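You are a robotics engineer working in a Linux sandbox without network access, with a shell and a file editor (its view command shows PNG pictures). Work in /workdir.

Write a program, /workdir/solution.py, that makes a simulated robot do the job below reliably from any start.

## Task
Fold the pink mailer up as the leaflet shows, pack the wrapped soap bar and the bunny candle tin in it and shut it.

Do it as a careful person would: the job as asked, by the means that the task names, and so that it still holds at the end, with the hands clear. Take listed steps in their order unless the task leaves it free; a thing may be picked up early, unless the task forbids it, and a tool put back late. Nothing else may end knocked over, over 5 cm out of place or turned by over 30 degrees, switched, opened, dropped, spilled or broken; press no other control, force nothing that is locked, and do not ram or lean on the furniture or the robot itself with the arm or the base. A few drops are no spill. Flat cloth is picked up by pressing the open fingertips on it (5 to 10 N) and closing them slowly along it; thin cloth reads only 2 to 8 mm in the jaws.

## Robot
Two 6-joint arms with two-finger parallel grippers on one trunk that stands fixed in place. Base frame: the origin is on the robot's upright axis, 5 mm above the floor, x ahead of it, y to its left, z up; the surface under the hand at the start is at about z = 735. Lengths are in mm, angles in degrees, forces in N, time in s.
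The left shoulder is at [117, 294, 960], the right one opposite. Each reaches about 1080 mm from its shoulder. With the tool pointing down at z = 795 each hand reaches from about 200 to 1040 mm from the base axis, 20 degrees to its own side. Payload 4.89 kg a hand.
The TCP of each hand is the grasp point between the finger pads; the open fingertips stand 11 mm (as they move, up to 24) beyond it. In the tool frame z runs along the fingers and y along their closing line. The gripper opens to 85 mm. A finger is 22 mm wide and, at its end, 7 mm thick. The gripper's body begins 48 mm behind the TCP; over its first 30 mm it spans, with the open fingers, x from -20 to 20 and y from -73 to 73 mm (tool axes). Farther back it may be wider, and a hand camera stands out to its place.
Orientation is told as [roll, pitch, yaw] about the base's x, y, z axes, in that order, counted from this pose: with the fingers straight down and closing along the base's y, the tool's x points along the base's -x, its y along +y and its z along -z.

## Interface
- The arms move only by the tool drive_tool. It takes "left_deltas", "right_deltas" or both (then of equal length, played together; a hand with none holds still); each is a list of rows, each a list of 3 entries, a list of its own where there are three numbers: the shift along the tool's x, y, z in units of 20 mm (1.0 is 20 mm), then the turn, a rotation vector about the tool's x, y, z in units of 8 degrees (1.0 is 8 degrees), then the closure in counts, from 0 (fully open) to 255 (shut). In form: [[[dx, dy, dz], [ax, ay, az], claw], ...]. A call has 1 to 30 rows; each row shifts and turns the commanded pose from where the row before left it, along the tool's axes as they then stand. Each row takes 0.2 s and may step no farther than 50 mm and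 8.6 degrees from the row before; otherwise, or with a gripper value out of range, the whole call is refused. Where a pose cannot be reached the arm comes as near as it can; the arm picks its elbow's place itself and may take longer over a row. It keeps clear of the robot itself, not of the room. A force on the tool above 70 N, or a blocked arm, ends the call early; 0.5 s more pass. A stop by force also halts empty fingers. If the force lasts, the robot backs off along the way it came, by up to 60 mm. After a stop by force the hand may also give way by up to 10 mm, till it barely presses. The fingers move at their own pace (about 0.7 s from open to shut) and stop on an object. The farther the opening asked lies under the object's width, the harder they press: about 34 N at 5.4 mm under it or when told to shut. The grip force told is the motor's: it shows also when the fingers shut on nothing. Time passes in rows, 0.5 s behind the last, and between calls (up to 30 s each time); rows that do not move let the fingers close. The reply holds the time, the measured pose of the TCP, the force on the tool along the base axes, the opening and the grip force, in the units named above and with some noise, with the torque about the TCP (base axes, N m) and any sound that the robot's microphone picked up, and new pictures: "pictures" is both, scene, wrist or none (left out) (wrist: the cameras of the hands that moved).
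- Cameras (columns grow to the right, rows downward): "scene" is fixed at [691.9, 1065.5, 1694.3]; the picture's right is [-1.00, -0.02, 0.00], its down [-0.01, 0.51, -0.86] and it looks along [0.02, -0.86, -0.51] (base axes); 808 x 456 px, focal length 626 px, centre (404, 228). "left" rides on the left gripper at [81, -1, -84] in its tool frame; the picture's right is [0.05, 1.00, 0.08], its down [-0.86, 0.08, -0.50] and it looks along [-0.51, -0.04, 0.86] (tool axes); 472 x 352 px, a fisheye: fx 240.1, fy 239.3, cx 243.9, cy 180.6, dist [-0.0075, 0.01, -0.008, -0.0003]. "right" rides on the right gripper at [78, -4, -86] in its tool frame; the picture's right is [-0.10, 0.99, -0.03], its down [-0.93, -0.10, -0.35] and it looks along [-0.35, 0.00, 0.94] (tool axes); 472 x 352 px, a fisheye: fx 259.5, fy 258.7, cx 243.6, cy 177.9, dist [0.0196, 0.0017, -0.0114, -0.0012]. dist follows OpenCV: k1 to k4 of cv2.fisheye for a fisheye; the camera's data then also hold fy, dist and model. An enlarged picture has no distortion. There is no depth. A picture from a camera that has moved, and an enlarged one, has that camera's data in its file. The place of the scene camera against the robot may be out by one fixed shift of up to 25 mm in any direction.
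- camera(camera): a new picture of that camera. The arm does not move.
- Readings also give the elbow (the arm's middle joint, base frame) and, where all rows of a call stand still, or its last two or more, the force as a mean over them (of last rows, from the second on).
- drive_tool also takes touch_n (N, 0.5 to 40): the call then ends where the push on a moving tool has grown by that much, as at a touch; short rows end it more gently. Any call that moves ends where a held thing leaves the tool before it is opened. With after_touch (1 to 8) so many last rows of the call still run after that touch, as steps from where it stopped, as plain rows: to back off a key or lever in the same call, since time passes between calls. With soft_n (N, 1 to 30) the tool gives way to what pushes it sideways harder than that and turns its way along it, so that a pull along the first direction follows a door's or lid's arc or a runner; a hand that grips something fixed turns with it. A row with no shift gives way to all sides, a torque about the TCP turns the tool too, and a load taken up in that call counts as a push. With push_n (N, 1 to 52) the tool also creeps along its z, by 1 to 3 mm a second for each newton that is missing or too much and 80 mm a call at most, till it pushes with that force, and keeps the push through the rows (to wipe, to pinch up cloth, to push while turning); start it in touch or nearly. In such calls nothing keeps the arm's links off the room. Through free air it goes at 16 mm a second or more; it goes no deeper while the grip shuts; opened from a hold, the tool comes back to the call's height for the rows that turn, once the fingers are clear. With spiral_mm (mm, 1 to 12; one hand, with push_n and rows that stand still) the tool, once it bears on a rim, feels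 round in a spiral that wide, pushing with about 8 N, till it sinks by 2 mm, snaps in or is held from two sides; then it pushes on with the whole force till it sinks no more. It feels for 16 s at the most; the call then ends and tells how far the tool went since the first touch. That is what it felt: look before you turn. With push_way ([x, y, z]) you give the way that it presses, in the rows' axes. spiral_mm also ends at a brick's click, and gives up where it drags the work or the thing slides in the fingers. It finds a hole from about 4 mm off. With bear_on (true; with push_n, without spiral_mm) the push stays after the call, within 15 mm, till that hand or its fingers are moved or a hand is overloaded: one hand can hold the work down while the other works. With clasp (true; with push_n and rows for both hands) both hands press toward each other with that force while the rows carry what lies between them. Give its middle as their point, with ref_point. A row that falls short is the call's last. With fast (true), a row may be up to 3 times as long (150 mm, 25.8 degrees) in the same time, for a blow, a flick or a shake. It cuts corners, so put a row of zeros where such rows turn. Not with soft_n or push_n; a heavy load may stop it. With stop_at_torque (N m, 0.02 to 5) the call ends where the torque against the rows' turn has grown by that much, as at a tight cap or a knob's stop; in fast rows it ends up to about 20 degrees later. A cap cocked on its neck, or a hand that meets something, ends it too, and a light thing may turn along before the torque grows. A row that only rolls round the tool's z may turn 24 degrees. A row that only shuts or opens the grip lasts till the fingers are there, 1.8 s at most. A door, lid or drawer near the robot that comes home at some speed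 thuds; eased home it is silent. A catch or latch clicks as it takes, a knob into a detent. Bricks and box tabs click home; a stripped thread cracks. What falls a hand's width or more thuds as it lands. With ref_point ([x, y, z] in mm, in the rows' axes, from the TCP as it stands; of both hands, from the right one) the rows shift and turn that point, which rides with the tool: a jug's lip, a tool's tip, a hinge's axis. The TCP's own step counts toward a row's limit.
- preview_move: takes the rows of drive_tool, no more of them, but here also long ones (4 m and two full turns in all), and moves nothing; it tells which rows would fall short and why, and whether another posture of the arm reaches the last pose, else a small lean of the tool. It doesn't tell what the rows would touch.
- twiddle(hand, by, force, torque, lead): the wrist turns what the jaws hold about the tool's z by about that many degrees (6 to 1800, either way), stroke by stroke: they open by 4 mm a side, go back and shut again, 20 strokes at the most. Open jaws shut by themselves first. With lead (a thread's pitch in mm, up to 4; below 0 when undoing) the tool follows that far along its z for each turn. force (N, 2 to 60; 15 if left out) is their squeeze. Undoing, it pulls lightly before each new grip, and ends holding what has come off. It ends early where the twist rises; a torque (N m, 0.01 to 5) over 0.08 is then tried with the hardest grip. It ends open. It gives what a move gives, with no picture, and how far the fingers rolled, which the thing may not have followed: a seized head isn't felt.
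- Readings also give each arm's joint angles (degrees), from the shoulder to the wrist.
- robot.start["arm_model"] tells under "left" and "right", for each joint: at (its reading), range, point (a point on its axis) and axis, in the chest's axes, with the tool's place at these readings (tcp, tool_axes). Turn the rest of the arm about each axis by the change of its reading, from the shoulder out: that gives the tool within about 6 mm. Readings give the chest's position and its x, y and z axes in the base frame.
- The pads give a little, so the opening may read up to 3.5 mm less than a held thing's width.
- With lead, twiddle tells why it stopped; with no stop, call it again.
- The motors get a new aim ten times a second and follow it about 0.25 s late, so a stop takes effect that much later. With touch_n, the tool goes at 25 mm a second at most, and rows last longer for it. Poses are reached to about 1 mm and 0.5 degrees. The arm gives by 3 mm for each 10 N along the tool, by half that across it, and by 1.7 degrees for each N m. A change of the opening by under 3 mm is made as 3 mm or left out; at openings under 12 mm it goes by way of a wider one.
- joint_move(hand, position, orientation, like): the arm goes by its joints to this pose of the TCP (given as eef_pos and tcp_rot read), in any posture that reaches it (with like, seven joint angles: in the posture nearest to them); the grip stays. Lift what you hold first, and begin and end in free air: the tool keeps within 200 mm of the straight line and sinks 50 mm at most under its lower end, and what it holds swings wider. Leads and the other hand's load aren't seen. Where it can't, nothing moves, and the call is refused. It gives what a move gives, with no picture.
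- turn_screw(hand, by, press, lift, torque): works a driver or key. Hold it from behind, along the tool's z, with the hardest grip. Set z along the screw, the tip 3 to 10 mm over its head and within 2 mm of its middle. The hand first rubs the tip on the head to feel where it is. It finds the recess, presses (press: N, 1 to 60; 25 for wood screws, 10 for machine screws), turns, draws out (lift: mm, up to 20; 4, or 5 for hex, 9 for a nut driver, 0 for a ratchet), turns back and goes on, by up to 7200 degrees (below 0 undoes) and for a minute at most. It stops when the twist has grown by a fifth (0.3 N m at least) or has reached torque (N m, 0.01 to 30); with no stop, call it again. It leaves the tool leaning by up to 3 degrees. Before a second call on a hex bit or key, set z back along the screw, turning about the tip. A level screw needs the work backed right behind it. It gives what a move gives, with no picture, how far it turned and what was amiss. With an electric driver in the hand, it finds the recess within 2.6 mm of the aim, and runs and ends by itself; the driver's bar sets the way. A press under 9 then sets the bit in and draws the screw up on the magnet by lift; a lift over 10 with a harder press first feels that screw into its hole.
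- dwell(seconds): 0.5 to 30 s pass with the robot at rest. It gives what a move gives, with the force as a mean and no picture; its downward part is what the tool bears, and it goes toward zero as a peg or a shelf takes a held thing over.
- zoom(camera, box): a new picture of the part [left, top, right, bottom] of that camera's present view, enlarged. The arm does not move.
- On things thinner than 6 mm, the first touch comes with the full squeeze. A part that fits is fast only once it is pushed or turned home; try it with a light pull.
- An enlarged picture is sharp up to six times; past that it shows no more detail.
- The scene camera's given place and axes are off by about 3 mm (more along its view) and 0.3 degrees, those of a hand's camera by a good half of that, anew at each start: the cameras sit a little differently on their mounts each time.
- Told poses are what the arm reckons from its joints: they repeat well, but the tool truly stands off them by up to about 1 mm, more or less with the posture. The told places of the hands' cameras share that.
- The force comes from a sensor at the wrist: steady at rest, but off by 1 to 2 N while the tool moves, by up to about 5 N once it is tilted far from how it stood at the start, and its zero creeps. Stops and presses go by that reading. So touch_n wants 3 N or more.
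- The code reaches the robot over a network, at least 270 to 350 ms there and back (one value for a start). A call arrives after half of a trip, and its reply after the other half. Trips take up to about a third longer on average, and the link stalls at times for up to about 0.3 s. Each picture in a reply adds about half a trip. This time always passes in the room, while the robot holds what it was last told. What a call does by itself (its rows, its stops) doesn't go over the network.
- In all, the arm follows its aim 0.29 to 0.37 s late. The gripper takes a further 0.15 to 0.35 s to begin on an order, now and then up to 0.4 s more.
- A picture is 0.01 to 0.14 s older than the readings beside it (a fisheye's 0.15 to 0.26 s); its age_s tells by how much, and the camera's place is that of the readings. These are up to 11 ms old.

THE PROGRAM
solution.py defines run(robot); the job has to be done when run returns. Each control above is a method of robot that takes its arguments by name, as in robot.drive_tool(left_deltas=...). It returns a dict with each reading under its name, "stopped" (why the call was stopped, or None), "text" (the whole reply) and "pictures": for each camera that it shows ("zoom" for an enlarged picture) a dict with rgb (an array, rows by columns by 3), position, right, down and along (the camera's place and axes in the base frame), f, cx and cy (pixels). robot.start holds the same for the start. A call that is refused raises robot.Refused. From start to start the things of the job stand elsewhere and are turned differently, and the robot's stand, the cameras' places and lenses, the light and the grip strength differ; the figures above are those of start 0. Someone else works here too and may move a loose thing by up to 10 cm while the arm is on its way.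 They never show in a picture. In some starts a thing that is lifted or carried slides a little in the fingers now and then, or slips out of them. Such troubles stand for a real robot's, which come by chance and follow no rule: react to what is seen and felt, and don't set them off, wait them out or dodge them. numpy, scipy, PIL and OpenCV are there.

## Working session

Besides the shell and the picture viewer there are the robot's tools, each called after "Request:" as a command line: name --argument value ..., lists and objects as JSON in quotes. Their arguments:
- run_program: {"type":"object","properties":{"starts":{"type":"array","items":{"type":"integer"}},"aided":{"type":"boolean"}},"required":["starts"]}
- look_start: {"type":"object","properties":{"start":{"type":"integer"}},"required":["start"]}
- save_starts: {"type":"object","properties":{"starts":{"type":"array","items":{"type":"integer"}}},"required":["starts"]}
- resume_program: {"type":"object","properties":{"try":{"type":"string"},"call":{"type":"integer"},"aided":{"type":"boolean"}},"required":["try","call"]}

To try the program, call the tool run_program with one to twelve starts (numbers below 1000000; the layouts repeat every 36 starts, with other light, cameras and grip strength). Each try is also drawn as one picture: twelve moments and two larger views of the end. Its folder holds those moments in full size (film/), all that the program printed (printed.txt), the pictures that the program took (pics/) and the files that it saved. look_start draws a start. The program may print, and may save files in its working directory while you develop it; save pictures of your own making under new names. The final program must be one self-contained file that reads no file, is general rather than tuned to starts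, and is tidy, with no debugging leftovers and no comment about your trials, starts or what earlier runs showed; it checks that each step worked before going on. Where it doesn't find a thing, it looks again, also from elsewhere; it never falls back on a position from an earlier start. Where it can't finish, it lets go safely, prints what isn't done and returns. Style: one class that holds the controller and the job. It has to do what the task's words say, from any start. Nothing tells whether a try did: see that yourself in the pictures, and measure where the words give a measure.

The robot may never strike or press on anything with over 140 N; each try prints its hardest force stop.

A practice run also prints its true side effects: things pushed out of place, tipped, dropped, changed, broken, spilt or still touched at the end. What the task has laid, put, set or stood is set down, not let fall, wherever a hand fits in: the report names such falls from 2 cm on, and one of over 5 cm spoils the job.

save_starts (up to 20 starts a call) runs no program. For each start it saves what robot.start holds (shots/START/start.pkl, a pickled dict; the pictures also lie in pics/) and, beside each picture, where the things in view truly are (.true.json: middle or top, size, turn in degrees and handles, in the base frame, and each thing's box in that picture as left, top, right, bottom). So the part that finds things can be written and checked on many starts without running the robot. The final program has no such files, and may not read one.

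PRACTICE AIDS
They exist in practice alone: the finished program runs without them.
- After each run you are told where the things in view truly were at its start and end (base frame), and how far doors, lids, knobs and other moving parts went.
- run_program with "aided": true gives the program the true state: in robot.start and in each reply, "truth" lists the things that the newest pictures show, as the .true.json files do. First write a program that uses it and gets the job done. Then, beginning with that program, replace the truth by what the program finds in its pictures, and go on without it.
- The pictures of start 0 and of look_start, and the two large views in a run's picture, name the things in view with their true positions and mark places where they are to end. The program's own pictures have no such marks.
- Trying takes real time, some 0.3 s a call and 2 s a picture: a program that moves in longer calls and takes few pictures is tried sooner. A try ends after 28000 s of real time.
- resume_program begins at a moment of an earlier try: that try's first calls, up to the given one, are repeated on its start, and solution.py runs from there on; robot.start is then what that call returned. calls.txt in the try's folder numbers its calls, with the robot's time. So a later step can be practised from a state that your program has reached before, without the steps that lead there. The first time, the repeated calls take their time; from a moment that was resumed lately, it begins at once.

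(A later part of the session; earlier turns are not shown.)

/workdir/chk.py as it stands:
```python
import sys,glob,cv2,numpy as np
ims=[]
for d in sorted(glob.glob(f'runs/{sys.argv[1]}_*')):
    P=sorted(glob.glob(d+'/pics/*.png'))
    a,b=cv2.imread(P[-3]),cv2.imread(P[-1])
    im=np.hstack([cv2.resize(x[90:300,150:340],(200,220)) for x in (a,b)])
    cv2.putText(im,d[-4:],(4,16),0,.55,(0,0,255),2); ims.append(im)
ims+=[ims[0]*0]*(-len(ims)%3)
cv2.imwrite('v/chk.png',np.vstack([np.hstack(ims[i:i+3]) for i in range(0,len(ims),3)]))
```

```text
truly, parts that move: pink mailer left inner wall turns from 90 (shut) to 0 (open) degrees: -0 at the start, -0 to 131.8 on the way, 85.5 at the end; pink mailer left wall top turns from 90 (shut) to 0 (open) degrees: -0 at the start, -0.8 to 94.3 on the way, 93.9 at the end; pink mailer right front ear turns from 90 (shut) to 0 (open) degrees: -0 at the start, -39.6 to 158.8 on the way, 89.4 at the end; pink mailer left outer wall turns from 90 (shut) to 0 (open) degrees: -0 at the start, -0.1 to 90.5 on the way, 89.6 at the end; pink mailer right inner wall turns from 90 (shut) to 0 (open) degrees: -0 at the start, -0 to 131.5 on the way, 86.8 at the end; pink mailer left front ear turns from 90 (shut) to 0 (open) degrees: -0 at the start, -39.6 to 160.7 on the way, 89.4 at the end; pink mailer right wall top turns from 90 (shut) to 0 (open) degrees: -0 at the start, -0.7 to 94.9 on the way, 92.5 at the end; pink mailer left back ear turns from 90 (shut) to 0 (open) degrees: 0 at the start, -44 to 155.6 on the way, 89.5 at the end
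Could not fold the left ears in: the mailer is not where it was.
Could not fold the left ears in: the mailer is not where it was.
Could not fold the left ears in: the mailer is not where it was.
Could not fold the left ears in: the mailer is not where it was.
Could not fold the left ears in: the fold ('front ear', -1) stands at 6 degrees.
Could not pack the soap: the fingers did not get round the soap.
The mailer is packed and shut.

start 1162: the program ran to its end; ended at 855 s after 319 calls; force stops 0; side effects: none; picture: runs/083_start1162/film.png
truly, at the start (base frame, mm): pink mailer middle [671.0, -468.0, 748.0], turned 63.0 degrees; wrapped soap bar middle [712.0, -105.0, 756.0], turned 107.0 degrees; pink mailer inside top [668.0, -466.0, 750.0], turned 63.0 degrees; bunny candle tin middle [809.0, -690.0, 756.0], turned -17.0 degrees; pink mailer left lid wing middle [477.0, -486.0, 748.0], turned to 0.0 degrees (shut 90.0, open 0.0); pink mailer left back ear middle [547.0, -531.0, 748.0], turned to 0.0 degrees (shut 90.0, open 0.0); pink mailer lid middle [525.0, -393.0, 748.0], turned to -0.0 degrees (shut 90.0, open 0.0); pink mailer tuck flap middle [456.0, -357.0, 748.0], turned to -0.0 degrees (shut 90.0, open 0.0); pink mailer back wall middle [598.0, -430.0, 748.0], turned to -0.0 degrees (shut 90.0, open 0.0); pink mailer left outer wall middle [614.0, -579.0, 748.0], turned to -0.0 degrees (shut 90.0, open 0.0); pink mailer left wall top middle [598.0, -610.0, 748.0], turned to -0.0 degrees (shut 90.0, open 0.0); pink mailer left inner wall middle [582.0, -640.0, 748.0], turned to -0.0 degrees (shut 90.0, open 0.0); striped carousel roof middle [811.0, 76.0, 771.0], turned -119.0 degrees; pink mailer right lid wing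 middle [574.0, -299.0, 748.0], turned to 0.0 degrees (shut 90.0, open 0.0); pink mailer right back ear middle [651.0, -331.0, 748.0], turned to 0.0 degrees (shut 90.0, open 0.0); flowered carousel column middle [775.0, 251.0, 803.0], turned -102.0 degrees
truly, at the end (base frame, mm): pink mailer right wall top middle [548.0, -292.0, 811.0], turned to 92.1 degrees (shut 90.0, open 0.0); pink mailer left wall top middle [532.0, -112.0, 811.0], turned to 92.7 degrees (shut 90.0, open 0.0); pink mailer right lid wing middle [549.0, -282.0, 786.0], turned to 93.6 degrees (shut 90.0, open 0.0); pink mailer left lid wing middle [534.0, -121.0, 786.0], turned to 91.9 degrees (shut 90.0, open 0.0); pink mailer right outer wall middle [548.0, -295.0, 780.0], turned to 89.6 degrees (shut 90.0, open 0.0); pink mailer right inner wall middle [548.0, -288.0, 780.0], turned to 87.2 degrees (shut 90.0, open 0.0); pink mailer left outer wall middle [532.0, -109.0, 780.0], turned to 89.6 degrees (shut 90.0, open 0.0); pink mailer left inner wall middle [532.0, -116.0, 780.0], turned to 86.7 degrees (shut 90.0, open 0.0); pink mailer lid middle [540.0, -202.0, 809.0], turned to 91.4 degrees (shut 90.0, open 0.0); pink mailer front wall middle [488.0, -207.0, 779.0], turned to 89.2 degrees (shut 90.0, open 0.0); pink mailer back wall middle [591.0, -198.0, 780.0], turned to 91.2 degrees (shut 90.0, open 0.0); striped carousel roof middle [811.0, 76.0, 771.0], turned -119.0 degrees
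truly, parts that move: pink mailer left lid wing turns from 90 (shut) to 0 (open) degrees: 0 at the start, 0 to 161.8 on the way, 91.9 at the end; pink mailer left back ear turns from 90 (shut) to 0 (open) degrees: 0 at the start, -47.8 to 155.1 on the way, 89.5 at the end; pink mailer lid turns from 90 (shut) to 0 (open) degrees: -0 at the start, -11.5 to 91.5 on the way, 91.4 at the end; pink mailer tuck flap turns from 90 (shut) to 0 (open) degrees: -0 at the start, -0 to 119 on the way, 88.2 at the end; pink mailer back wall turns from 90 (shut) to 0 (open) degrees: -0 at the start, -0.1 to 153.1 on the way, 91.2 at the end; pink mailer left outer wall turns from 90 (shut) to 0 (open) degrees: -0 at the start, -0.4 to 90.5 on the way, 89.6 at the end; pink mailer left wall top turns from 90 (shut) to 0 (open) degrees: -0 at the start, -0.8 to 94 on the way, 92.7 at the end; pink mailer left inner wall turns from 90 (shut) to 0 (open) degrees: -0 at the start, -0 to 135.7 on the way, 86.7 at the end
The mailer is packed and shut.

start 1163: the program ran to its end; ended at 826 s after 310 calls; force stops 0; side effects: none; picture: runs/083_start1163/film.png
truly, at the start (base frame, mm): pink mailer middle [705.0, -100.0, 738.0], turned 100.0 degrees; wrapped soap bar middle [952.0, -275.0, 747.0], turned 2.0 degrees; pink mailer inside top [701.0, -100.0, 740.0], turned 100.0 degrees; bunny candle tin middle [913.0, -36.0, 746.0], turned 113.0 degrees; pink mailer left lid wing middle [562.0, -232.0, 738.0], turned to 0.0 degrees (shut 90.0, open 0.0); pink mailer right inner wall middle [671.0, 91.0, 738.0], turned to -0.0 degrees (shut 90.0, open 0.0); pink mailer tuck flap middle [467.0, -142.0, 738.0], turned to -0.0 degrees (shut 90.0, open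 0.0); pink mailer lid middle [543.0, -128.0, 738.0], turned to -0.0 degrees (shut 90.0, open 0.0); pink mailer left back ear middle [645.0, -225.0, 738.0], turned to 0.0 degrees (shut 90.0, open 0.0); pink mailer right wall top middle [677.0, 58.0, 738.0], turned to -0.0 degrees (shut 90.0, open 0.0); striped carousel roof middle [664.0, 407.0, 762.0], turned -63.0 degrees; pink mailer right outer wall middle [683.0, 23.0, 738.0], turned to -0.0 degrees (shut 90.0, open 0.0); pink mailer back wall middle [623.0, -114.0, 738.0], turned to -0.0 degrees (shut 90.0, open 0.0); pink mailer right front ear middle [766.0, 26.0, 738.0], turned to -0.0 degrees (shut 90.0, open 0.0); pink mailer right back ear middle [605.0, -3.0, 738.0], turned to 0.0 degrees (shut 90.0, open 0.0); pink mailer left outer wall middle [727.0, -223.0, 738.0], turned to -0.0 degrees (shut 90.0, open 0.0)
truly, at the end (base frame, mm): pink mailer left wall top middle [538.0, 58.0, 801.0], turned to 93.0 degrees (shut 90.0, open 0.0); pink mailer right wall top middle [564.0, -121.0, 801.0], turned to 92.3 degrees (shut 90.0, open 0.0); pink mailer left lid wing middle [540.0, 49.0, 776.0], turned to 92.5 degrees (shut 90.0, open 0.0); pink mailer right lid wing middle [564.0, -111.0, 776.0], turned to 92.8 degrees (shut 90.0, open 0.0); pink mailer left outer wall middle [537.0, 61.0, 770.0], turned to 89.6 degrees (shut 90.0, open 0.0); pink mailer right outer wall middle [565.0, -124.0, 770.0], turned to 89.6 degrees (shut 90.0, open 0.0); pink mailer left inner wall middle [538.0, 54.0, 770.0], turned to 86.4 degrees (shut 90.0, open 0.0); pink mailer right inner wall middle [564.0, -117.0, 770.0], turned to 87.0 degrees (shut 90.0, open 0.0); pink mailer lid middle [551.0, -31.0, 799.0], turned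 to 91.4 degrees (shut 90.0, open 0.0); pink mailer front wall middle [500.0, -39.0, 769.0], turned to 89.2 degrees (shut 90.0, open 0.0); pink mailer tuck flap middle [503.0, -39.0, 768.0], turned to 88.2 degrees (shut 90.0, open 0.0); pink mailer back wall middle [601.0, -24.0, 770.0], turned to 91.2 degrees (shut 90.0, open 0.0); striped carousel roof middle [664.0, 407.0, 762.0], turned -63.0 degrees
truly, parts that move: pink mailer left lid wing turns from 90 (shut) to 0 (open) degrees: 0 at the start, -0.1 to 162.4 on the way, 92.5 at the end; pink mailer right inner wall turns from 90 (shut) to 0 (open) degrees: -0 at the start, -0 to 133.1 on the way, 87 at the end; pink mailer tuck flap turns from 90 (shut) to 0 (open) degrees: -0 at the start, -0 to 118.6 on the way, 88.2 at the end; pink mailer lid turns from 90 (shut) to 0 (open) degrees: -0 at the start, -8.8 to 91.4 on the way, 91.4 at the end; pink mailer left back ear turns from 90 (shut) to 0 (open) degrees: 0 at the start, -43.7 to 156.9 on the way, 89.5 at the end; pink mailer right wall top turns from 90 (shut) to 0 (open) degrees: -0 at the start, -0.7 to 94.9 on the way, 92.3 at the end; pink mailer right outer wall turns from 90 (shut) to 0 (open) degrees: -0 at the start, -0 to 90.5 on the way, 89.6 at the end; pink mailer back wall turns from 90 (shut) to 0 (open) degrees: -0 at the start, -0.1 to 152 on the way, 91.2 at the end
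The mailer is packed and shut.

start 1164: the program ran to its end; ended at 864 s after 326 calls; force stops 0; side effects: none; picture: runs/083_start1164/film.png
truly, at the start (base frame, mm): pink mailer middle [721.0, -72.0, 750.0], turned -156.0 degrees; wrapped soap bar middle [572.0, 195.0, 758.0], turned 110.0 degrees; pink mailer inside top [722.0, -75.0, 751.0], turned -156.0 degrees; bunny candle tin middle [955.0, -301.0, 757.0], turned 164.0 degrees; pink mailer right lid wing middle [693.0, -265.0, 750.0], turned to 0.0 degrees (shut 90.0, open 0.0); pink mailer front wall middle [686.0, 4.0, 750.0], turned to 0.0 degrees (shut 90.0, open 0.0); pink mailer right front ear middle [584.0, -44.0, 750.0], turned to -0.0 degrees (shut 90.0, open 0.0); pink mailer tuck flap middle [821.0, -292.0, 750.0], turned to -0.0 degrees (shut 90.0, open 0.0); pink mailer right back ear middle [652.0, -193.0, 750.0], turned to 0.0 degrees (shut 90.0, open 0.0); pink mailer lid middle [789.0, -221.0, 750.0], turned to -0.0 degrees (shut 90.0, open 0.0); pink mailer left front ear middle [789.0, 49.0, 750.0], turned to -0.0 degrees (shut 90.0, open 0.0); striped carousel roof middle [678.0, 416.0, 771.0], turned -64.0 degrees; pink mailer back wall middle [755.0, -147.0, 750.0], turned to -0.0 degrees (shut 90.0, open 0.0); pink mailer right outer wall middle [607.0, -124.0, 750.0], turned to -0.0 degrees (shut 90.0, open 0.0); pink mailer right wall top middle [575.0, -138.0, 750.0], turned to -0.0 degrees (shut 90.0, open 0.0); pink mailer right inner wall middle [544.0, -152.0, 750.0], turned to -0.0 degrees (shut 90.0, open 0.0)
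truly, at the end (base frame, mm): pink mailer right wall top middle [502.0, -82.0, 813.0], turned to 92.0 degrees (shut 90.0, open 0.0); pink mailer left wall top middle [493.0, 98.0, 813.0], turned to 93.7 degrees (shut 90.0, open 0.0); pink mailer right lid wing middle [503.0, -73.0, 788.0], turned to 94.0 degrees (shut 90.0, open 0.0); pink mailer left lid wing middle [495.0, 88.0, 788.0], turned to 93.0 degrees (shut 90.0, open 0.0); pink mailer right outer wall middle [503.0, -86.0, 782.0], turned to 89.6 degrees (shut 90.0, open 0.0); pink mailer left outer wall middle [492.0, 101.0, 782.0], turned to 89.6 degrees (shut 90.0, open 0.0); pink mailer right inner wall middle [502.0, -79.0, 782.0], turned to 87.4 degrees (shut 90.0, open 0.0); pink mailer left inner wall middle [493.0, 94.0, 782.0], turned to 85.6 degrees (shut 90.0, open 0.0); pink mailer lid middle [498.0, 8.0, 811.0], turned to 91.4 degrees (shut 90.0, open 0.0); pink mailer front wall middle [446.0, 5.0, 781.0], turned to 89.2 degrees (shut 90.0, open 0.0); pink mailer back wall middle [548.0, 10.0, 782.0], turned to 91.2 degrees (shut 90.0, open 0.0); striped carousel roof middle [678.0, 416.0, 771.0], turned -64.0 degrees; flowered carousel column middle [566.0, 501.0, 801.0], turned -112.0 degrees
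truly, parts that move: pink mailer right lid wing turns from 90 (shut) to 0 (open) degrees: 0 at the start, -0.2 to 163.3 on the way, 94 at the end; pink mailer front wall turns from 90 (shut) to 0 (open) degrees: 0 at the start, 0 to 152.4 on the way, 89.2 at the end; pink mailer right front ear turns from 90 (shut) to 0 (open) degrees: -0 at the start, -42.9 to 159.9 on the way, 89.4 at the end; pink mailer tuck flap turns from 90 (shut) to 0 (open) degrees: -0 at the start, -0 to 116.7 on the way, 88.2 at the end; pink mailer right back ear turns from 90 (shut) to 0 (open) degrees: 0 at the start, -38.2 to 157.7 on the way, 89.5 at the end; pink mailer lid turns from 90 (shut) to 0 (open) degrees: -0 at the start, -2.7 to 91.5 on the way, 91.4 at the end; pink mailer left front ear turns from 90 (shut) to 0 (open) degrees: -0 at the start, -42.9 to 156.5 on the way, 89.4 at the end; pink mailer back wall turns from 90 (shut) to 0 (open) degrees: -0 at the start, -0 to 151 on the way, 91.2 at the end
Could not move the mailer to a free spot: the load has slipped out of the jaws.
The mailer is packed and shut.

start 1165: the program ran to its end; ended at 801 s after 302 calls; force stops 0; side effects: none; picture: runs/083_start1165/film.png
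truly, at the start (base frame, mm): pink mailer middle [628.0, -134.0, 744.0], turned 165.0 degrees; wrapped soap bar middle [855.0, -447.0, 753.0], turned 109.0 degrees; pink mailer inside top [627.0, -138.0, 746.0], turned 165.0 degrees; bunny candle tin middle [868.0, 148.0, 752.0], turned -85.0 degrees; pink mailer right front ear middle [540.0, -26.0, 744.0], turned to -0.0 degrees (shut 90.0, open 0.0); pink mailer front wall middle [649.0, -54.0, 744.0], turned to 0.0 degrees (shut 90.0, open 0.0); pink mailer right lid wing middle [484.0, -265.0, 744.0], turned to 0.0 degrees (shut 90.0, open 0.0); pink mailer tuck flap middle [566.0, -368.0, 744.0], turned to -0.0 degrees (shut 90.0, open 0.0); striped carousel roof middle [757.0, 338.0, 765.0], turned -79.0 degrees; pink mailer lid middle [586.0, -293.0, 744.0], turned to -0.0 degrees (shut 90.0, open 0.0); pink mailer right back ear middle [498.0, -183.0, 744.0], turned to 0.0 degrees (shut 90.0, open 0.0); pink mailer right outer wall middle [507.0, -101.0, 744.0], turned to -0.0 degrees (shut 90.0, open 0.0); pink mailer right wall top middle [474.0, -92.0, 744.0], turned to -0.0 degrees (shut 90.0, open 0.0); pink mailer left front ear middle [758.0, -84.0, 744.0], turned to -0.0 degrees (shut 90.0, open 0.0); pink mailer right inner wall middle [441.0, -84.0, 744.0], turned to -0.0 degrees (shut 90.0, open 0.0); pink mailer back wall middle [607.0, -214.0, 744.0], turned to -0.0 degrees (shut 90.0, open 0.0)
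truly, at the end (base frame, mm): pink mailer left wall top middle [579.0, 47.0, 807.0], turned to 93.3 degrees (shut 90.0, open 0.0); pink mailer right wall top middle [559.0, -132.0, 807.0], turned to 91.4 degrees (shut 90.0, open 0.0); pink mailer left lid wing middle [579.0, 38.0, 782.0], turned to 92.4 degrees (shut 90.0, open 0.0); pink mailer right lid wing middle [562.0, -123.0, 782.0], turned to 93.2 degrees (shut 90.0, open 0.0); pink mailer left outer wall middle [579.0, 51.0, 776.0], turned to 89.6 degrees (shut 90.0, open 0.0); pink mailer right outer wall middle [559.0, -135.0, 776.0], turned to 89.6 degrees (shut 90.0, open 0.0); pink mailer left inner wall middle [578.0, 44.0, 776.0], turned to 86.0 degrees (shut 90.0, open 0.0); pink mailer right inner wall middle [560.0, -128.0, 776.0], turned to 87.9 degrees (shut 90.0, open 0.0); pink mailer lid middle [569.0, -42.0, 805.0], turned to 91.4 degrees (shut 90.0, open 0.0); pink mailer front wall middle [517.0, -37.0, 776.0], turned to 89.2 degrees (shut 90.0, open 0.0); pink mailer back wall middle [620.0, -48.0, 776.0], turned to 91.2 degrees (shut 90.0, open 0.0); striped carousel roof middle [757.0, 338.0, 765.0], turned -79.0 degrees
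truly, parts that move: pink mailer right front ear turns from 90 (shut) to 0 (open) degrees: -0 at the start, -55.9 to 171.8 on the way, 89.4 at the end; pink mailer front wall turns from 90 (shut) to 0 (open) degrees: 0 at the start, 0 to 155.7 on the way, 89.2 at the end; pink mailer right lid wing turns from 90 (shut) to 0 (open) degrees: 0 at the start, 0 to 163.9 on the way, 93.2 at the end; pink mailer tuck flap turns from 90 (shut) to 0 (open) degrees: -0 at the start, -0 to 118.2 on the way, 88.2 at the end; pink mailer lid turns from 90 (shut) to 0 (open) degrees: -0 at the start, -8.9 to 91.4 on the way, 91.4 at the end; pink mailer right back ear turns from 90 (shut) to 0 (open) degrees: 0 at the start, -43.4 to 155.3 on the way, 89.5 at the end; pink mailer right outer wall turns from 90 (shut) to 0 (open) degrees: -0 at the start, -0 to 90.5 on the way, 89.6 at the end; pink mailer right wall top turns from 90 (shut) to 0 (open) degrees: -0 at the start, -0.8 to 94.1 on the way, 91.4 at the end
The mailer is packed and shut.

start 1166: the program ran to its end; ended at 941 s after 344 calls; force stops 0; side effects: none; picture: runs/083_start1166/film.png
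truly, at the start (base frame, mm): pink mailer middle [798.0, 41.0, 739.0], turned 157.0 degrees; wrapped soap bar middle [725.0, -272.0, 748.0], turned -95.0 degrees; pink mailer inside top [796.0, 37.0, 740.0], turned 157.0 degrees; bunny candle tin middle [786.0, 203.0, 747.0], turned 128.0 degrees; flowered carousel column middle [549.0, 670.0, 790.0], turned -31.0 degrees; pink mailer tuck flap middle [704.0, -183.0, 739.0], turned to -0.0 degrees (shut 90.0, open 0.0); pink mailer right lid wing middle [637.0, -70.0, 739.0], turned to 0.0 degrees (shut 90.0, open 0.0); pink mailer lid middle [734.0, -111.0, 739.0], turned to -0.0 degrees (shut 90.0, open 0.0); pink mailer left lid wing middle [831.0, -152.0, 739.0], turned to 0.0 degrees (shut 90.0, open 0.0); pink mailer right back ear middle [663.0, 9.0, 739.0], turned to 0.0 degrees (shut 90.0, open 0.0); pink mailer back wall middle [766.0, -36.0, 739.0], turned to -0.0 degrees (shut 90.0, open 0.0); striped carousel roof middle [630.0, 500.0, 760.0], turned -59.0 degrees; round carousel base middle [651.0, 798.0, 837.0], turned -82.0 degrees; pink mailer left back ear middle [870.0, -78.0, 739.0], turned to 0.0 degrees (shut 90.0, open 0.0); brown carousel bunny middle [552.0, 921.0, 760.0], turned -88.0 degrees; pink mailer right outer wall middle [683.0, 89.0, 739.0], turned to -0.0 degrees (shut 90.0, open 0.0)
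truly, at the end (base frame, mm): pink mailer right wall top middle [546.0, -14.0, 802.0], turned to 93.0 degrees (shut 90.0, open 0.0); pink mailer left wall top middle [546.0, 166.0, 802.0], turned to 93.5 degrees (shut 90.0, open 0.0); pink mailer right lid wing middle [548.0, -5.0, 776.0], turned to 92.6 degrees (shut 90.0, open 0.0); pink mailer left lid wing middle [547.0, 157.0, 776.0], turned to 92.6 degrees (shut 90.0, open 0.0); pink mailer right outer wall middle [546.0, -17.0, 770.0], turned to 89.6 degrees (shut 90.0, open 0.0); pink mailer left outer wall middle [546.0, 170.0, 770.0], turned to 89.6 degrees (shut 90.0, open 0.0); pink mailer right inner wall middle [546.0, -10.0, 771.0], turned to 86.3 degrees (shut 90.0, open 0.0); pink mailer left inner wall middle [546.0, 163.0, 771.0], turned to 85.8 degrees (shut 90.0, open 0.0); pink mailer lid middle [546.0, 76.0, 799.0], turned to 91.4 degrees (shut 90.0, open 0.0); pink mailer front wall middle [494.0, 76.0, 770.0], turned to 89.2 degrees (shut 90.0, open 0.0); pink mailer back wall middle [597.0, 76.0, 770.0], turned to 91.2 degrees (shut 90.0, open 0.0); striped carousel roof middle [630.0, 500.0, 760.0], turned -59.0 degrees
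truly, parts that move: pink mailer tuck flap turns from 90 (shut) to 0 (open) degrees: -0 at the start, -0 to 119.8 on the way, 88.2 at the end; pink mailer right lid wing turns from 90 (shut) to 0 (open) degrees: 0 at the start, -0.9 to 162.4 on the way, 92.6 at the end; pink mailer lid turns from 90 (shut) to 0 (open) degrees: -0 at the start, -4.3 to 91.5 on the way, 91.4 at the end; pink mailer left lid wing turns from 90 (shut) to 0 (open) degrees: 0 at the start, 0 to 162.5 on the way, 92.6 at the end; pink mailer right back ear turns from 90 (shut) to 0 (open) degrees: 0 at the start, -42 to 157.9 on the way, 89.5 at the end; pink mailer back wall turns from 90 (shut) to 0 (open) degrees: -0 at the start, -0 to 151.7 on the way, 91.2 at the end; pink mailer left back ear turns from 90 (shut) to 0 (open) degrees: 0 at the start, -42 to 159.1 on the way, 89.5 at the end; pink mailer right outer wall turns from 90 (shut) to 0 (open) degrees: -0 at the start, -0.1 to 90.5 on the way, 89.6 at the end
Could not pack the tin: the tin is not in the jaws.
The mailer is packed and shut.

start 1167: the program ran to its end; ended at 904 s after 337 calls; force stops 0; side effects: none; picture: runs/083_start1167/film.png
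truly, at the start (base frame, mm): pink mailer middle [595.0, 21.0, 736.0], turned 49.0 degrees; wrapped soap bar middle [799.0, -287.0, 745.0], turned 10.0 degrees; pink mailer inside top [592.0, 23.0, 737.0], turned 49.0 degrees; bunny candle tin middle [625.0, 276.0, 743.0], turned 62.0 degrees; pink mailer right lid wing middle [540.0, 208.0, 736.0], turned to 0.0 degrees (shut 90.0, open 0.0); pink mailer right back ear middle [607.0, 159.0, 736.0], turned to 0.0 degrees (shut 90.0, open 0.0); pink mailer lid middle [471.0, 129.0, 736.0], turned to -0.0 degrees (shut 90.0, open 0.0); pink mailer tuck flap middle [412.0, 180.0, 736.0], turned to -0.0 degrees (shut 90.0, open 0.0); pink mailer back wall middle [532.0, 75.0, 736.0], turned to -0.0 degrees (shut 90.0, open 0.0); pink mailer right outer wall middle [677.0, 115.0, 736.0], turned to -0.0 degrees (shut 90.0, open 0.0); pink mailer right wall top middle [700.0, 141.0, 736.0], turned to -0.0 degrees (shut 90.0, open 0.0); pink mailer right inner wall middle [722.0, 167.0, 736.0], turned to -0.0 degrees (shut 90.0, open 0.0); pink mailer left inner wall middle [467.0, -125.0, 736.0], turned to -0.0 degrees (shut 90.0, open 0.0); pink mailer left wall top middle [489.0, -100.0, 736.0], turned to -0.0 degrees (shut 90.0, open 0.0); pink mailer left front ear middle [582.0, -118.0, 736.0], turned to -0.0 degrees (shut 90.0, open 0.0); striped carousel roof middle [557.0, 463.0, 760.0], turned -72.0 degrees
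truly, at the end (base frame, mm): pink mailer left wall top middle [470.0, 138.0, 798.0], turned to 93.3 degrees (shut 90.0, open 0.0); pink mailer right wall top middle [469.0, -43.0, 799.0], turned to 91.4 degrees (shut 90.0, open 0.0); pink mailer left lid wing middle [471.0, 128.0, 773.0], turned to 93.7 degrees (shut 90.0, open 0.0); pink mailer right lid wing middle [470.0, -34.0, 773.0], turned to 91.5 degrees (shut 90.0, open 0.0); pink mailer left outer wall middle [470.0, 141.0, 767.0], turned to 89.6 degrees (shut 90.0, open 0.0); pink mailer right outer wall middle [469.0, -46.0, 767.0], turned to 89.6 degrees (shut 90.0, open 0.0); pink mailer left inner wall middle [470.0, 134.0, 768.0], turned to 86.0 degrees (shut 90.0, open 0.0); pink mailer right inner wall middle [469.0, -39.0, 768.0], turned to 87.9 degrees (shut 90.0, open 0.0); pink mailer lid middle [470.0, 48.0, 796.0], turned to 91.4 degrees (shut 90.0, open 0.0); pink mailer front wall middle [417.0, 48.0, 767.0], turned to 89.2 degrees (shut 90.0, open 0.0); pink mailer tuck flap middle [420.0, 48.0, 766.0], turned to 88.1 degrees (shut 90.0, open 0.0); pink mailer back wall middle [520.0, 47.0, 767.0], turned to 91.2 degrees (shut 90.0, open 0.0); striped carousel roof middle [557.0, 463.0, 760.0], turned -72.0 degrees; flowered carousel column middle [495.0, 563.0, 786.0], turned -93.0 degrees
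truly, parts that move: pink mailer right lid wing turns from 90 (shut) to 0 (open) degrees: 0 at the start, 0 to 160.8 on the way, 91.5 at the end; pink mailer right back ear turns from 90 (shut) to 0 (open) degrees: 0 at the start, -47.9 to 155.4 on the way, 89.4 at the end; pink mailer lid turns from 90 (shut) to 0 (open) degrees: -0 at the start, -6.5 to 91.5 on the way, 91.4 at the end; pink mailer tuck flap turns from 90 (shut) to 0 (open) degrees: -0 at the start, -0 to 116.9 on the way, 88.1 at the end; pink mailer back wall turns from 90 (shut) to 0 (open) degrees: -0 at the start, -0 to 153.3 on the way, 91.2 at the end; pink mailer right outer wall turns from 90 (shut) to 0 (open) degrees: -0 at the start, -0 to 90.5 on the way, 89.6 at the end; pink mailer right wall top turns from 90 (shut) to 0 (open) degrees: -0 at the start, -0.8 to 94 on the way, 91.4 at the end; pink mailer right inner wall turns from 90 (shut) to 0 (open) degrees: -0 at the start, -0 to 133.8 on the way, 87.9 at the end
Could not pack the soap: the soap is not in the jaws.
The mailer is packed and shut.
```

```bash
cd /workdir && cmp solution.py final_v6.py && echo same && python3 chk.py 083 && ls v/chk.png && wc solution.py
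```

```text
same
v/chk.png
 1624 10340 82680 solution.py
```

```bash
cd /workdir && cat chk.py && ls runs | tail -14 && ls runs/083_start1161 && cat runs/083_start1161/printed.txt
```

```text
import sys,glob,cv2,numpy as np
ims=[]
for d in sorted(glob.glob(f'runs/{sys.argv[1]}_*')):
    P=sorted(glob.glob(d+'/pics/*.png'))
    a,b=cv2.imread(P[-3]),cv2.imread(P[-1])
    im=np.hstack([cv2.resize(x[90:300,150:340],(200,220)) for x in (a,b)])
    cv2.putText(im,d[-4:],(4,16),0,.55,(0,0,255),2); ims.append(im)
ims+=[ims[0]*0]*(-len(ims)%3)
cv2.imwrite('v/chk.png',np.vstack([np.hstack(ims[i:i+3]) for i in range(0,len(ims),3)]))
082_start1181
082_start1253
083_start1157
083_start1158
083_start1159
083_start1160
083_start1161
083_start1162
083_start1163
083_start1164
083_start1165
083_start1166
083_start1167
083_start1289
calls.txt
film
film.png
pics
printed.txt
solution.py
Could not fold the left ears in: the mailer is not where it was.
Could not fold the left ears in: the mailer is not where it was.
Could not fold the left ears in: the mailer is not where it was.
Could not fold the left ears in: the mailer is not where it was.
Could not fold the left ears in: the fold ('front ear', -1) stands at 6 degrees.
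Could not pack the soap: the fingers did not get round the soap.
The mailer is packed and shut.
```

View /workdir/v/chk.png

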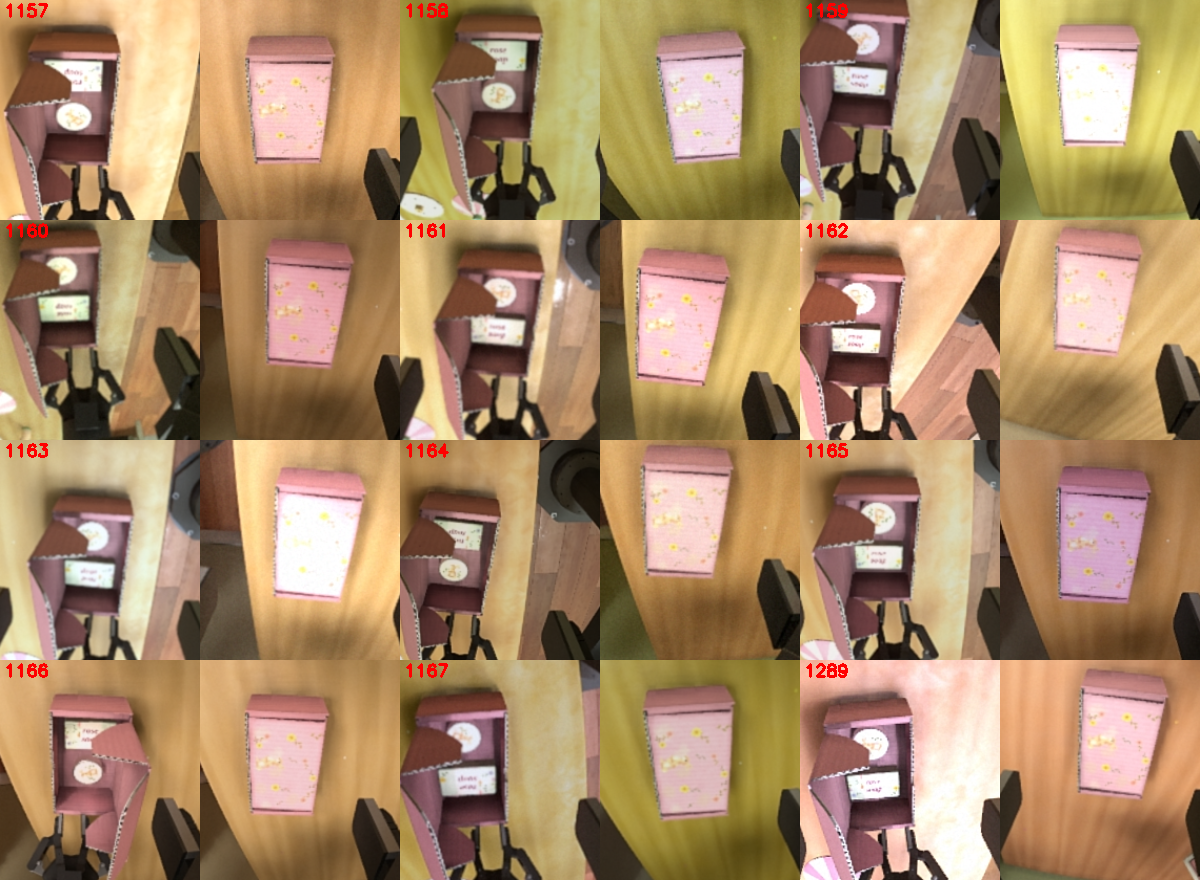

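```bash
cd /workdir && cat runs/083_start1161/calls.txt | cut -c1-170 | head -150; ls runs/083_start1161/pics | grep png | head -80
```

```text
1 0.2 s camera
2 0.8 s camera
3 3.7 s drive_tool
4 4.2 s camera
5 4.7 s camera
6 7.4 s drive_tool
7 7.8 s camera
8 8.3 s camera
9 16.8 s drive_tool
10 18.2 s drive_tool
11 21.8 s drive_tool
12 24.3 s drive_tool
13 25.6 s drive_tool
14 26.0 s camera
15 29.9 s drive_tool
16 31.7 s drive_tool
17 35.0 s drive_tool
18 37.7 s drive_tool
19 39.1 s drive_tool
20 42.3 s drive_tool
21 45.0 s drive_tool
22 54.9 s dwell
23 58.1 s drive_tool
24 58.4 s camera
25 61.8 s drive_tool
26 72.0 s drive_tool
27 73.7 s drive_tool
28 74.1 s camera
29 77.0 s drive_tool
30 79.7 s drive_tool
31 86.8 s drive_tool
32 88.5 s drive_tool
33 90.4 s drive_tool
34 92.7 s drive_tool
35 94.7 s drive_tool
36 98.5 s drive_tool
37 98.9 s camera
38 99.5 s camera
39 104.6 s drive_tool
40 110.4 s drive_tool
41 110.8 s camera
42 114.3 s drive_tool
43 114.6 s camera
44 118.6 s drive_tool
45 119.0 s camera
46 121.5 s drive_tool
47 126.1 s drive_tool
48 126.5 s camera
49 130.1 s drive_tool
50 130.4 s camera
51 134.4 s drive_tool
52 134.8 s camera
53 138.0 s drive_tool
54 141.6 s drive_tool
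55 144.9 s drive_tool
56 147.3 s drive_tool
57 148.7 s drive_tool
58 149.0 s camera
59 154.2 s drive_tool
60 156.8 s drive_tool
61 158.6 s drive_tool
62 162.1 s drive_tool
63 164.0 s drive_tool
64 165.3 s drive_tool
65 169.1 s drive_tool
66 173.2 s drive_tool
67 173.6 s camera
68 178.1 s drive_tool
69 179.5 s drive_tool
70 182.8 s drive_tool
71 185.2 s drive_tool
72 186.6 s drive_tool
73 187.0 s camera
74 194.4 s drive_tool
75 200.4 s drive_tool
76 202.6 s drive_tool
77 207.2 s drive_tool
78 208.3 s drive_tool
79 211.7 s drive_tool
80 214.1 s drive_tool
81 215.3 s drive_tool
82 217.5 s drive_tool
83 220.4 s drive_tool
84 222.2 s drive_tool
85 224.1 s drive_tool
86 234.0 s dwell
87 240.9 s drive_tool
88 244.0 s drive_tool
89 246.0 s drive_tool
90 249.5 s drive_tool
91 249.9 s camera
92 250.4 s camera
93 256.1 s drive_tool
94 259.4 s drive_tool
95 261.8 s drive_tool
96 263.1 s drive_tool
97 263.4 s camera
98 266.5 s drive_tool
99 268.3 s drive_tool
100 275.3 s drive_tool
101 277.1 s drive_tool
102 279.6 s drive_tool
103 282.8 s drive_tool
104 284.6 s drive_tool
105 291.4 s drive_tool
106 294.2 s drive_tool
107 297.6 s drive_tool
108 299.6 s drive_tool
109 304.7 s drive_tool
110 305.0 s camera
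111 305.5 s camera
112 311.1 s drive_tool
113 314.5 s drive_tool
114 317.0 s drive_tool
115 318.1 s drive_tool
116 318.5 s camera
117 322.4 s drive_tool
118 324.8 s drive_tool
119 326.9 s drive_tool
120 327.3 s camera
121 327.9 s camera
122 333.8 s drive_tool
123 337.2 s drive_tool
124 339.6 s drive_tool
125 340.9 s drive_tool
126 341.2 s camera
127 345.1 s drive_tool
128 347.5 s drive_tool
129 350.1 s drive_tool
130 350.5 s camera
131 351.1 s camera
132 358.1 s drive_tool
133 358.4 s camera
134 359.0 s camera
135 366.7 s drive_tool
136 367.1 s camera
137 367.6 s camera
138 373.8 s drive_tool
139 377.1 s drive_tool
140 379.5 s drive_tool
141 380.7 s drive_tool
142 381.0 s camera
143 386.5 s drive_tool
144 388.3 s drive_tool
145 395.3 s drive_tool
146 397.0 s drive_tool
147 399.6 s drive_tool
148 402.9 s drive_tool
149 404.6 s drive_tool
150 411.5 s drive_tool
000_left.png
000_right.png
000_scene.png
001_right.png
002_left.png
004_right.png
005_left.png
008_right.png
009_left.png
017_right.png
031_right.png
037_right.png
050_right.png
051_left.png
056_right.png
058_right.png
061_right.png
065_left.png
067_left.png
070_left.png
077_right.png
089_right.png
096_right.png
119_right.png
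120_left.png
126_right.png
141_right.png
142_left.png
148_left.png
152_right.png
153_left.png
159_left.png
164_right.png
165_left.png
167_right.png
168_left.png
171_right.png
172_left.png
177_left.png
192_right.png
193_left.png
195_right.png
196_left.png
204_left.png
219_right.png
220_left.png
225_right.png
262_right.png
263_left.png
267_left.png
301_right.png
302_left.png
306_right.png
313_right.png
314_left.png
316_right.png
318_right.png
321_right.png
325_right.png
338_right.png
340_right.png
344_left.png
355_left.png
357_left.png
360_right.png
361_left.png
367_right.png
381_right.png
382_left.png
384_right.png
385_left.png
390_left.png
403_right.png
404_left.png
409_right.png
427_right.png
428_left.png
```

```bash
cd /workdir && grep -n "not where it was" -B32 -A10 solution.py | head -150; python3 - <<'E'
import cv2,numpy as np
d='runs/083_start1161/pics/'
N=['141_right','142_left','148_left','152_right','153_left','159_left','164_right','165_left','167_right','168_left','171_right','172_left']
ims=[]
for n in N:
    im=cv2.imread(d+n+'.png'); cv2.putText(im,n,(4,16),0,.55,(0,0,255),2); ims.append(im)
cv2.imwrite('v/e1161.png',np.vstack([np.hstack(ims[i:i+3]) for i in range(0,12,3)]))
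E
```

```text
1053-    def overview(self):
1054-        """Pictures of the table from four places, which differ from attempt to attempt."""
1055-        views = []
1056-        for x, lean in ((450, 14), (560, -16)):
1057-            self.travel({g: (vec(x, -220 * g, 1170) + self.attempt * vec(20, 10 * g, -20), aim(180, lean), 85)
1058-                         for g in HANDS})
1059-            views += [self.photo(g) for g in HANDS]
1060-        return views
1061-
1062-    def refit(self, views, moved, reach):
1063-        """Agreement, frame and folds that result from seeking the mailer up to reach mm from where it was."""
1064-        before, folds = self.frame, dict(self.folds)
1065-        if reach > 40:
1066-            for half, swing in ((reach, 60), (40, 30)):
1067-                self.search(views[-1:], "card", self.frame, half, self.frame[3] + np.arange(-swing, swing + 1, 5))
1068-        self.fit(views, np.minimum((20, 8), reach))
1069-        for name in dict.fromkeys([*self.springy - {"front"}, *moved]):
1070-            self.scan(views, name)
1071-        agreement = self.fit(views, np.minimum((12, 5, 2.5 if self.mount[1].any() else 5), reach))
1072-        found = agreement, self.frame, self.folds
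1073-        self.frame, self.folds = before, folds
1074-        return found
1075-
1076-    def locate(self, views, *moved):
1077-        """Finds the mailer again and measures the folds named in moved; returns how far it has shifted."""
1078-        before = self.frame
1079-        for reaches in ((5, 20), (200,)):
1080-            agreement, frame, folds = max((self.refit(views, moved, reach) for reach in reaches),
1081-                                          key=lambda found: found[0])
1082-            if agreement > 0.6:
1083-                self.frame, self.folds = frame, folds
1084-                return norm(frame[:2] - before[:2]) + 2 * abs(wrap(frame[3] - before[3]))
1085:        raise RuntimeError("the mailer is not where it was")
1086-
1087-    def find_table(self, views):
1088-        """Finds the table's front right corner as a frame: x runs to the back and y to the left."""
1089-        middle = self.blank_middle()
1090-        grid = plane_grid(middle, 1100, 4)
1091-        mix = np.float32([[0.33, 2, 0], [0.33, -2, 1.5], [0.33, 0, -1.5]])
1092-        layers = [cv2.GaussianBlur(self.seen(view, "colour", grid) @ mix, (9, 9), 2) for view in views]
1093-        slopes = [mean_of_known([np.gradient(layer, axis=axis) for layer in layers], 0) for axis in (1, 0)]
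1094-
1095-        def strongest_line(azimuth, distances, extent):
```

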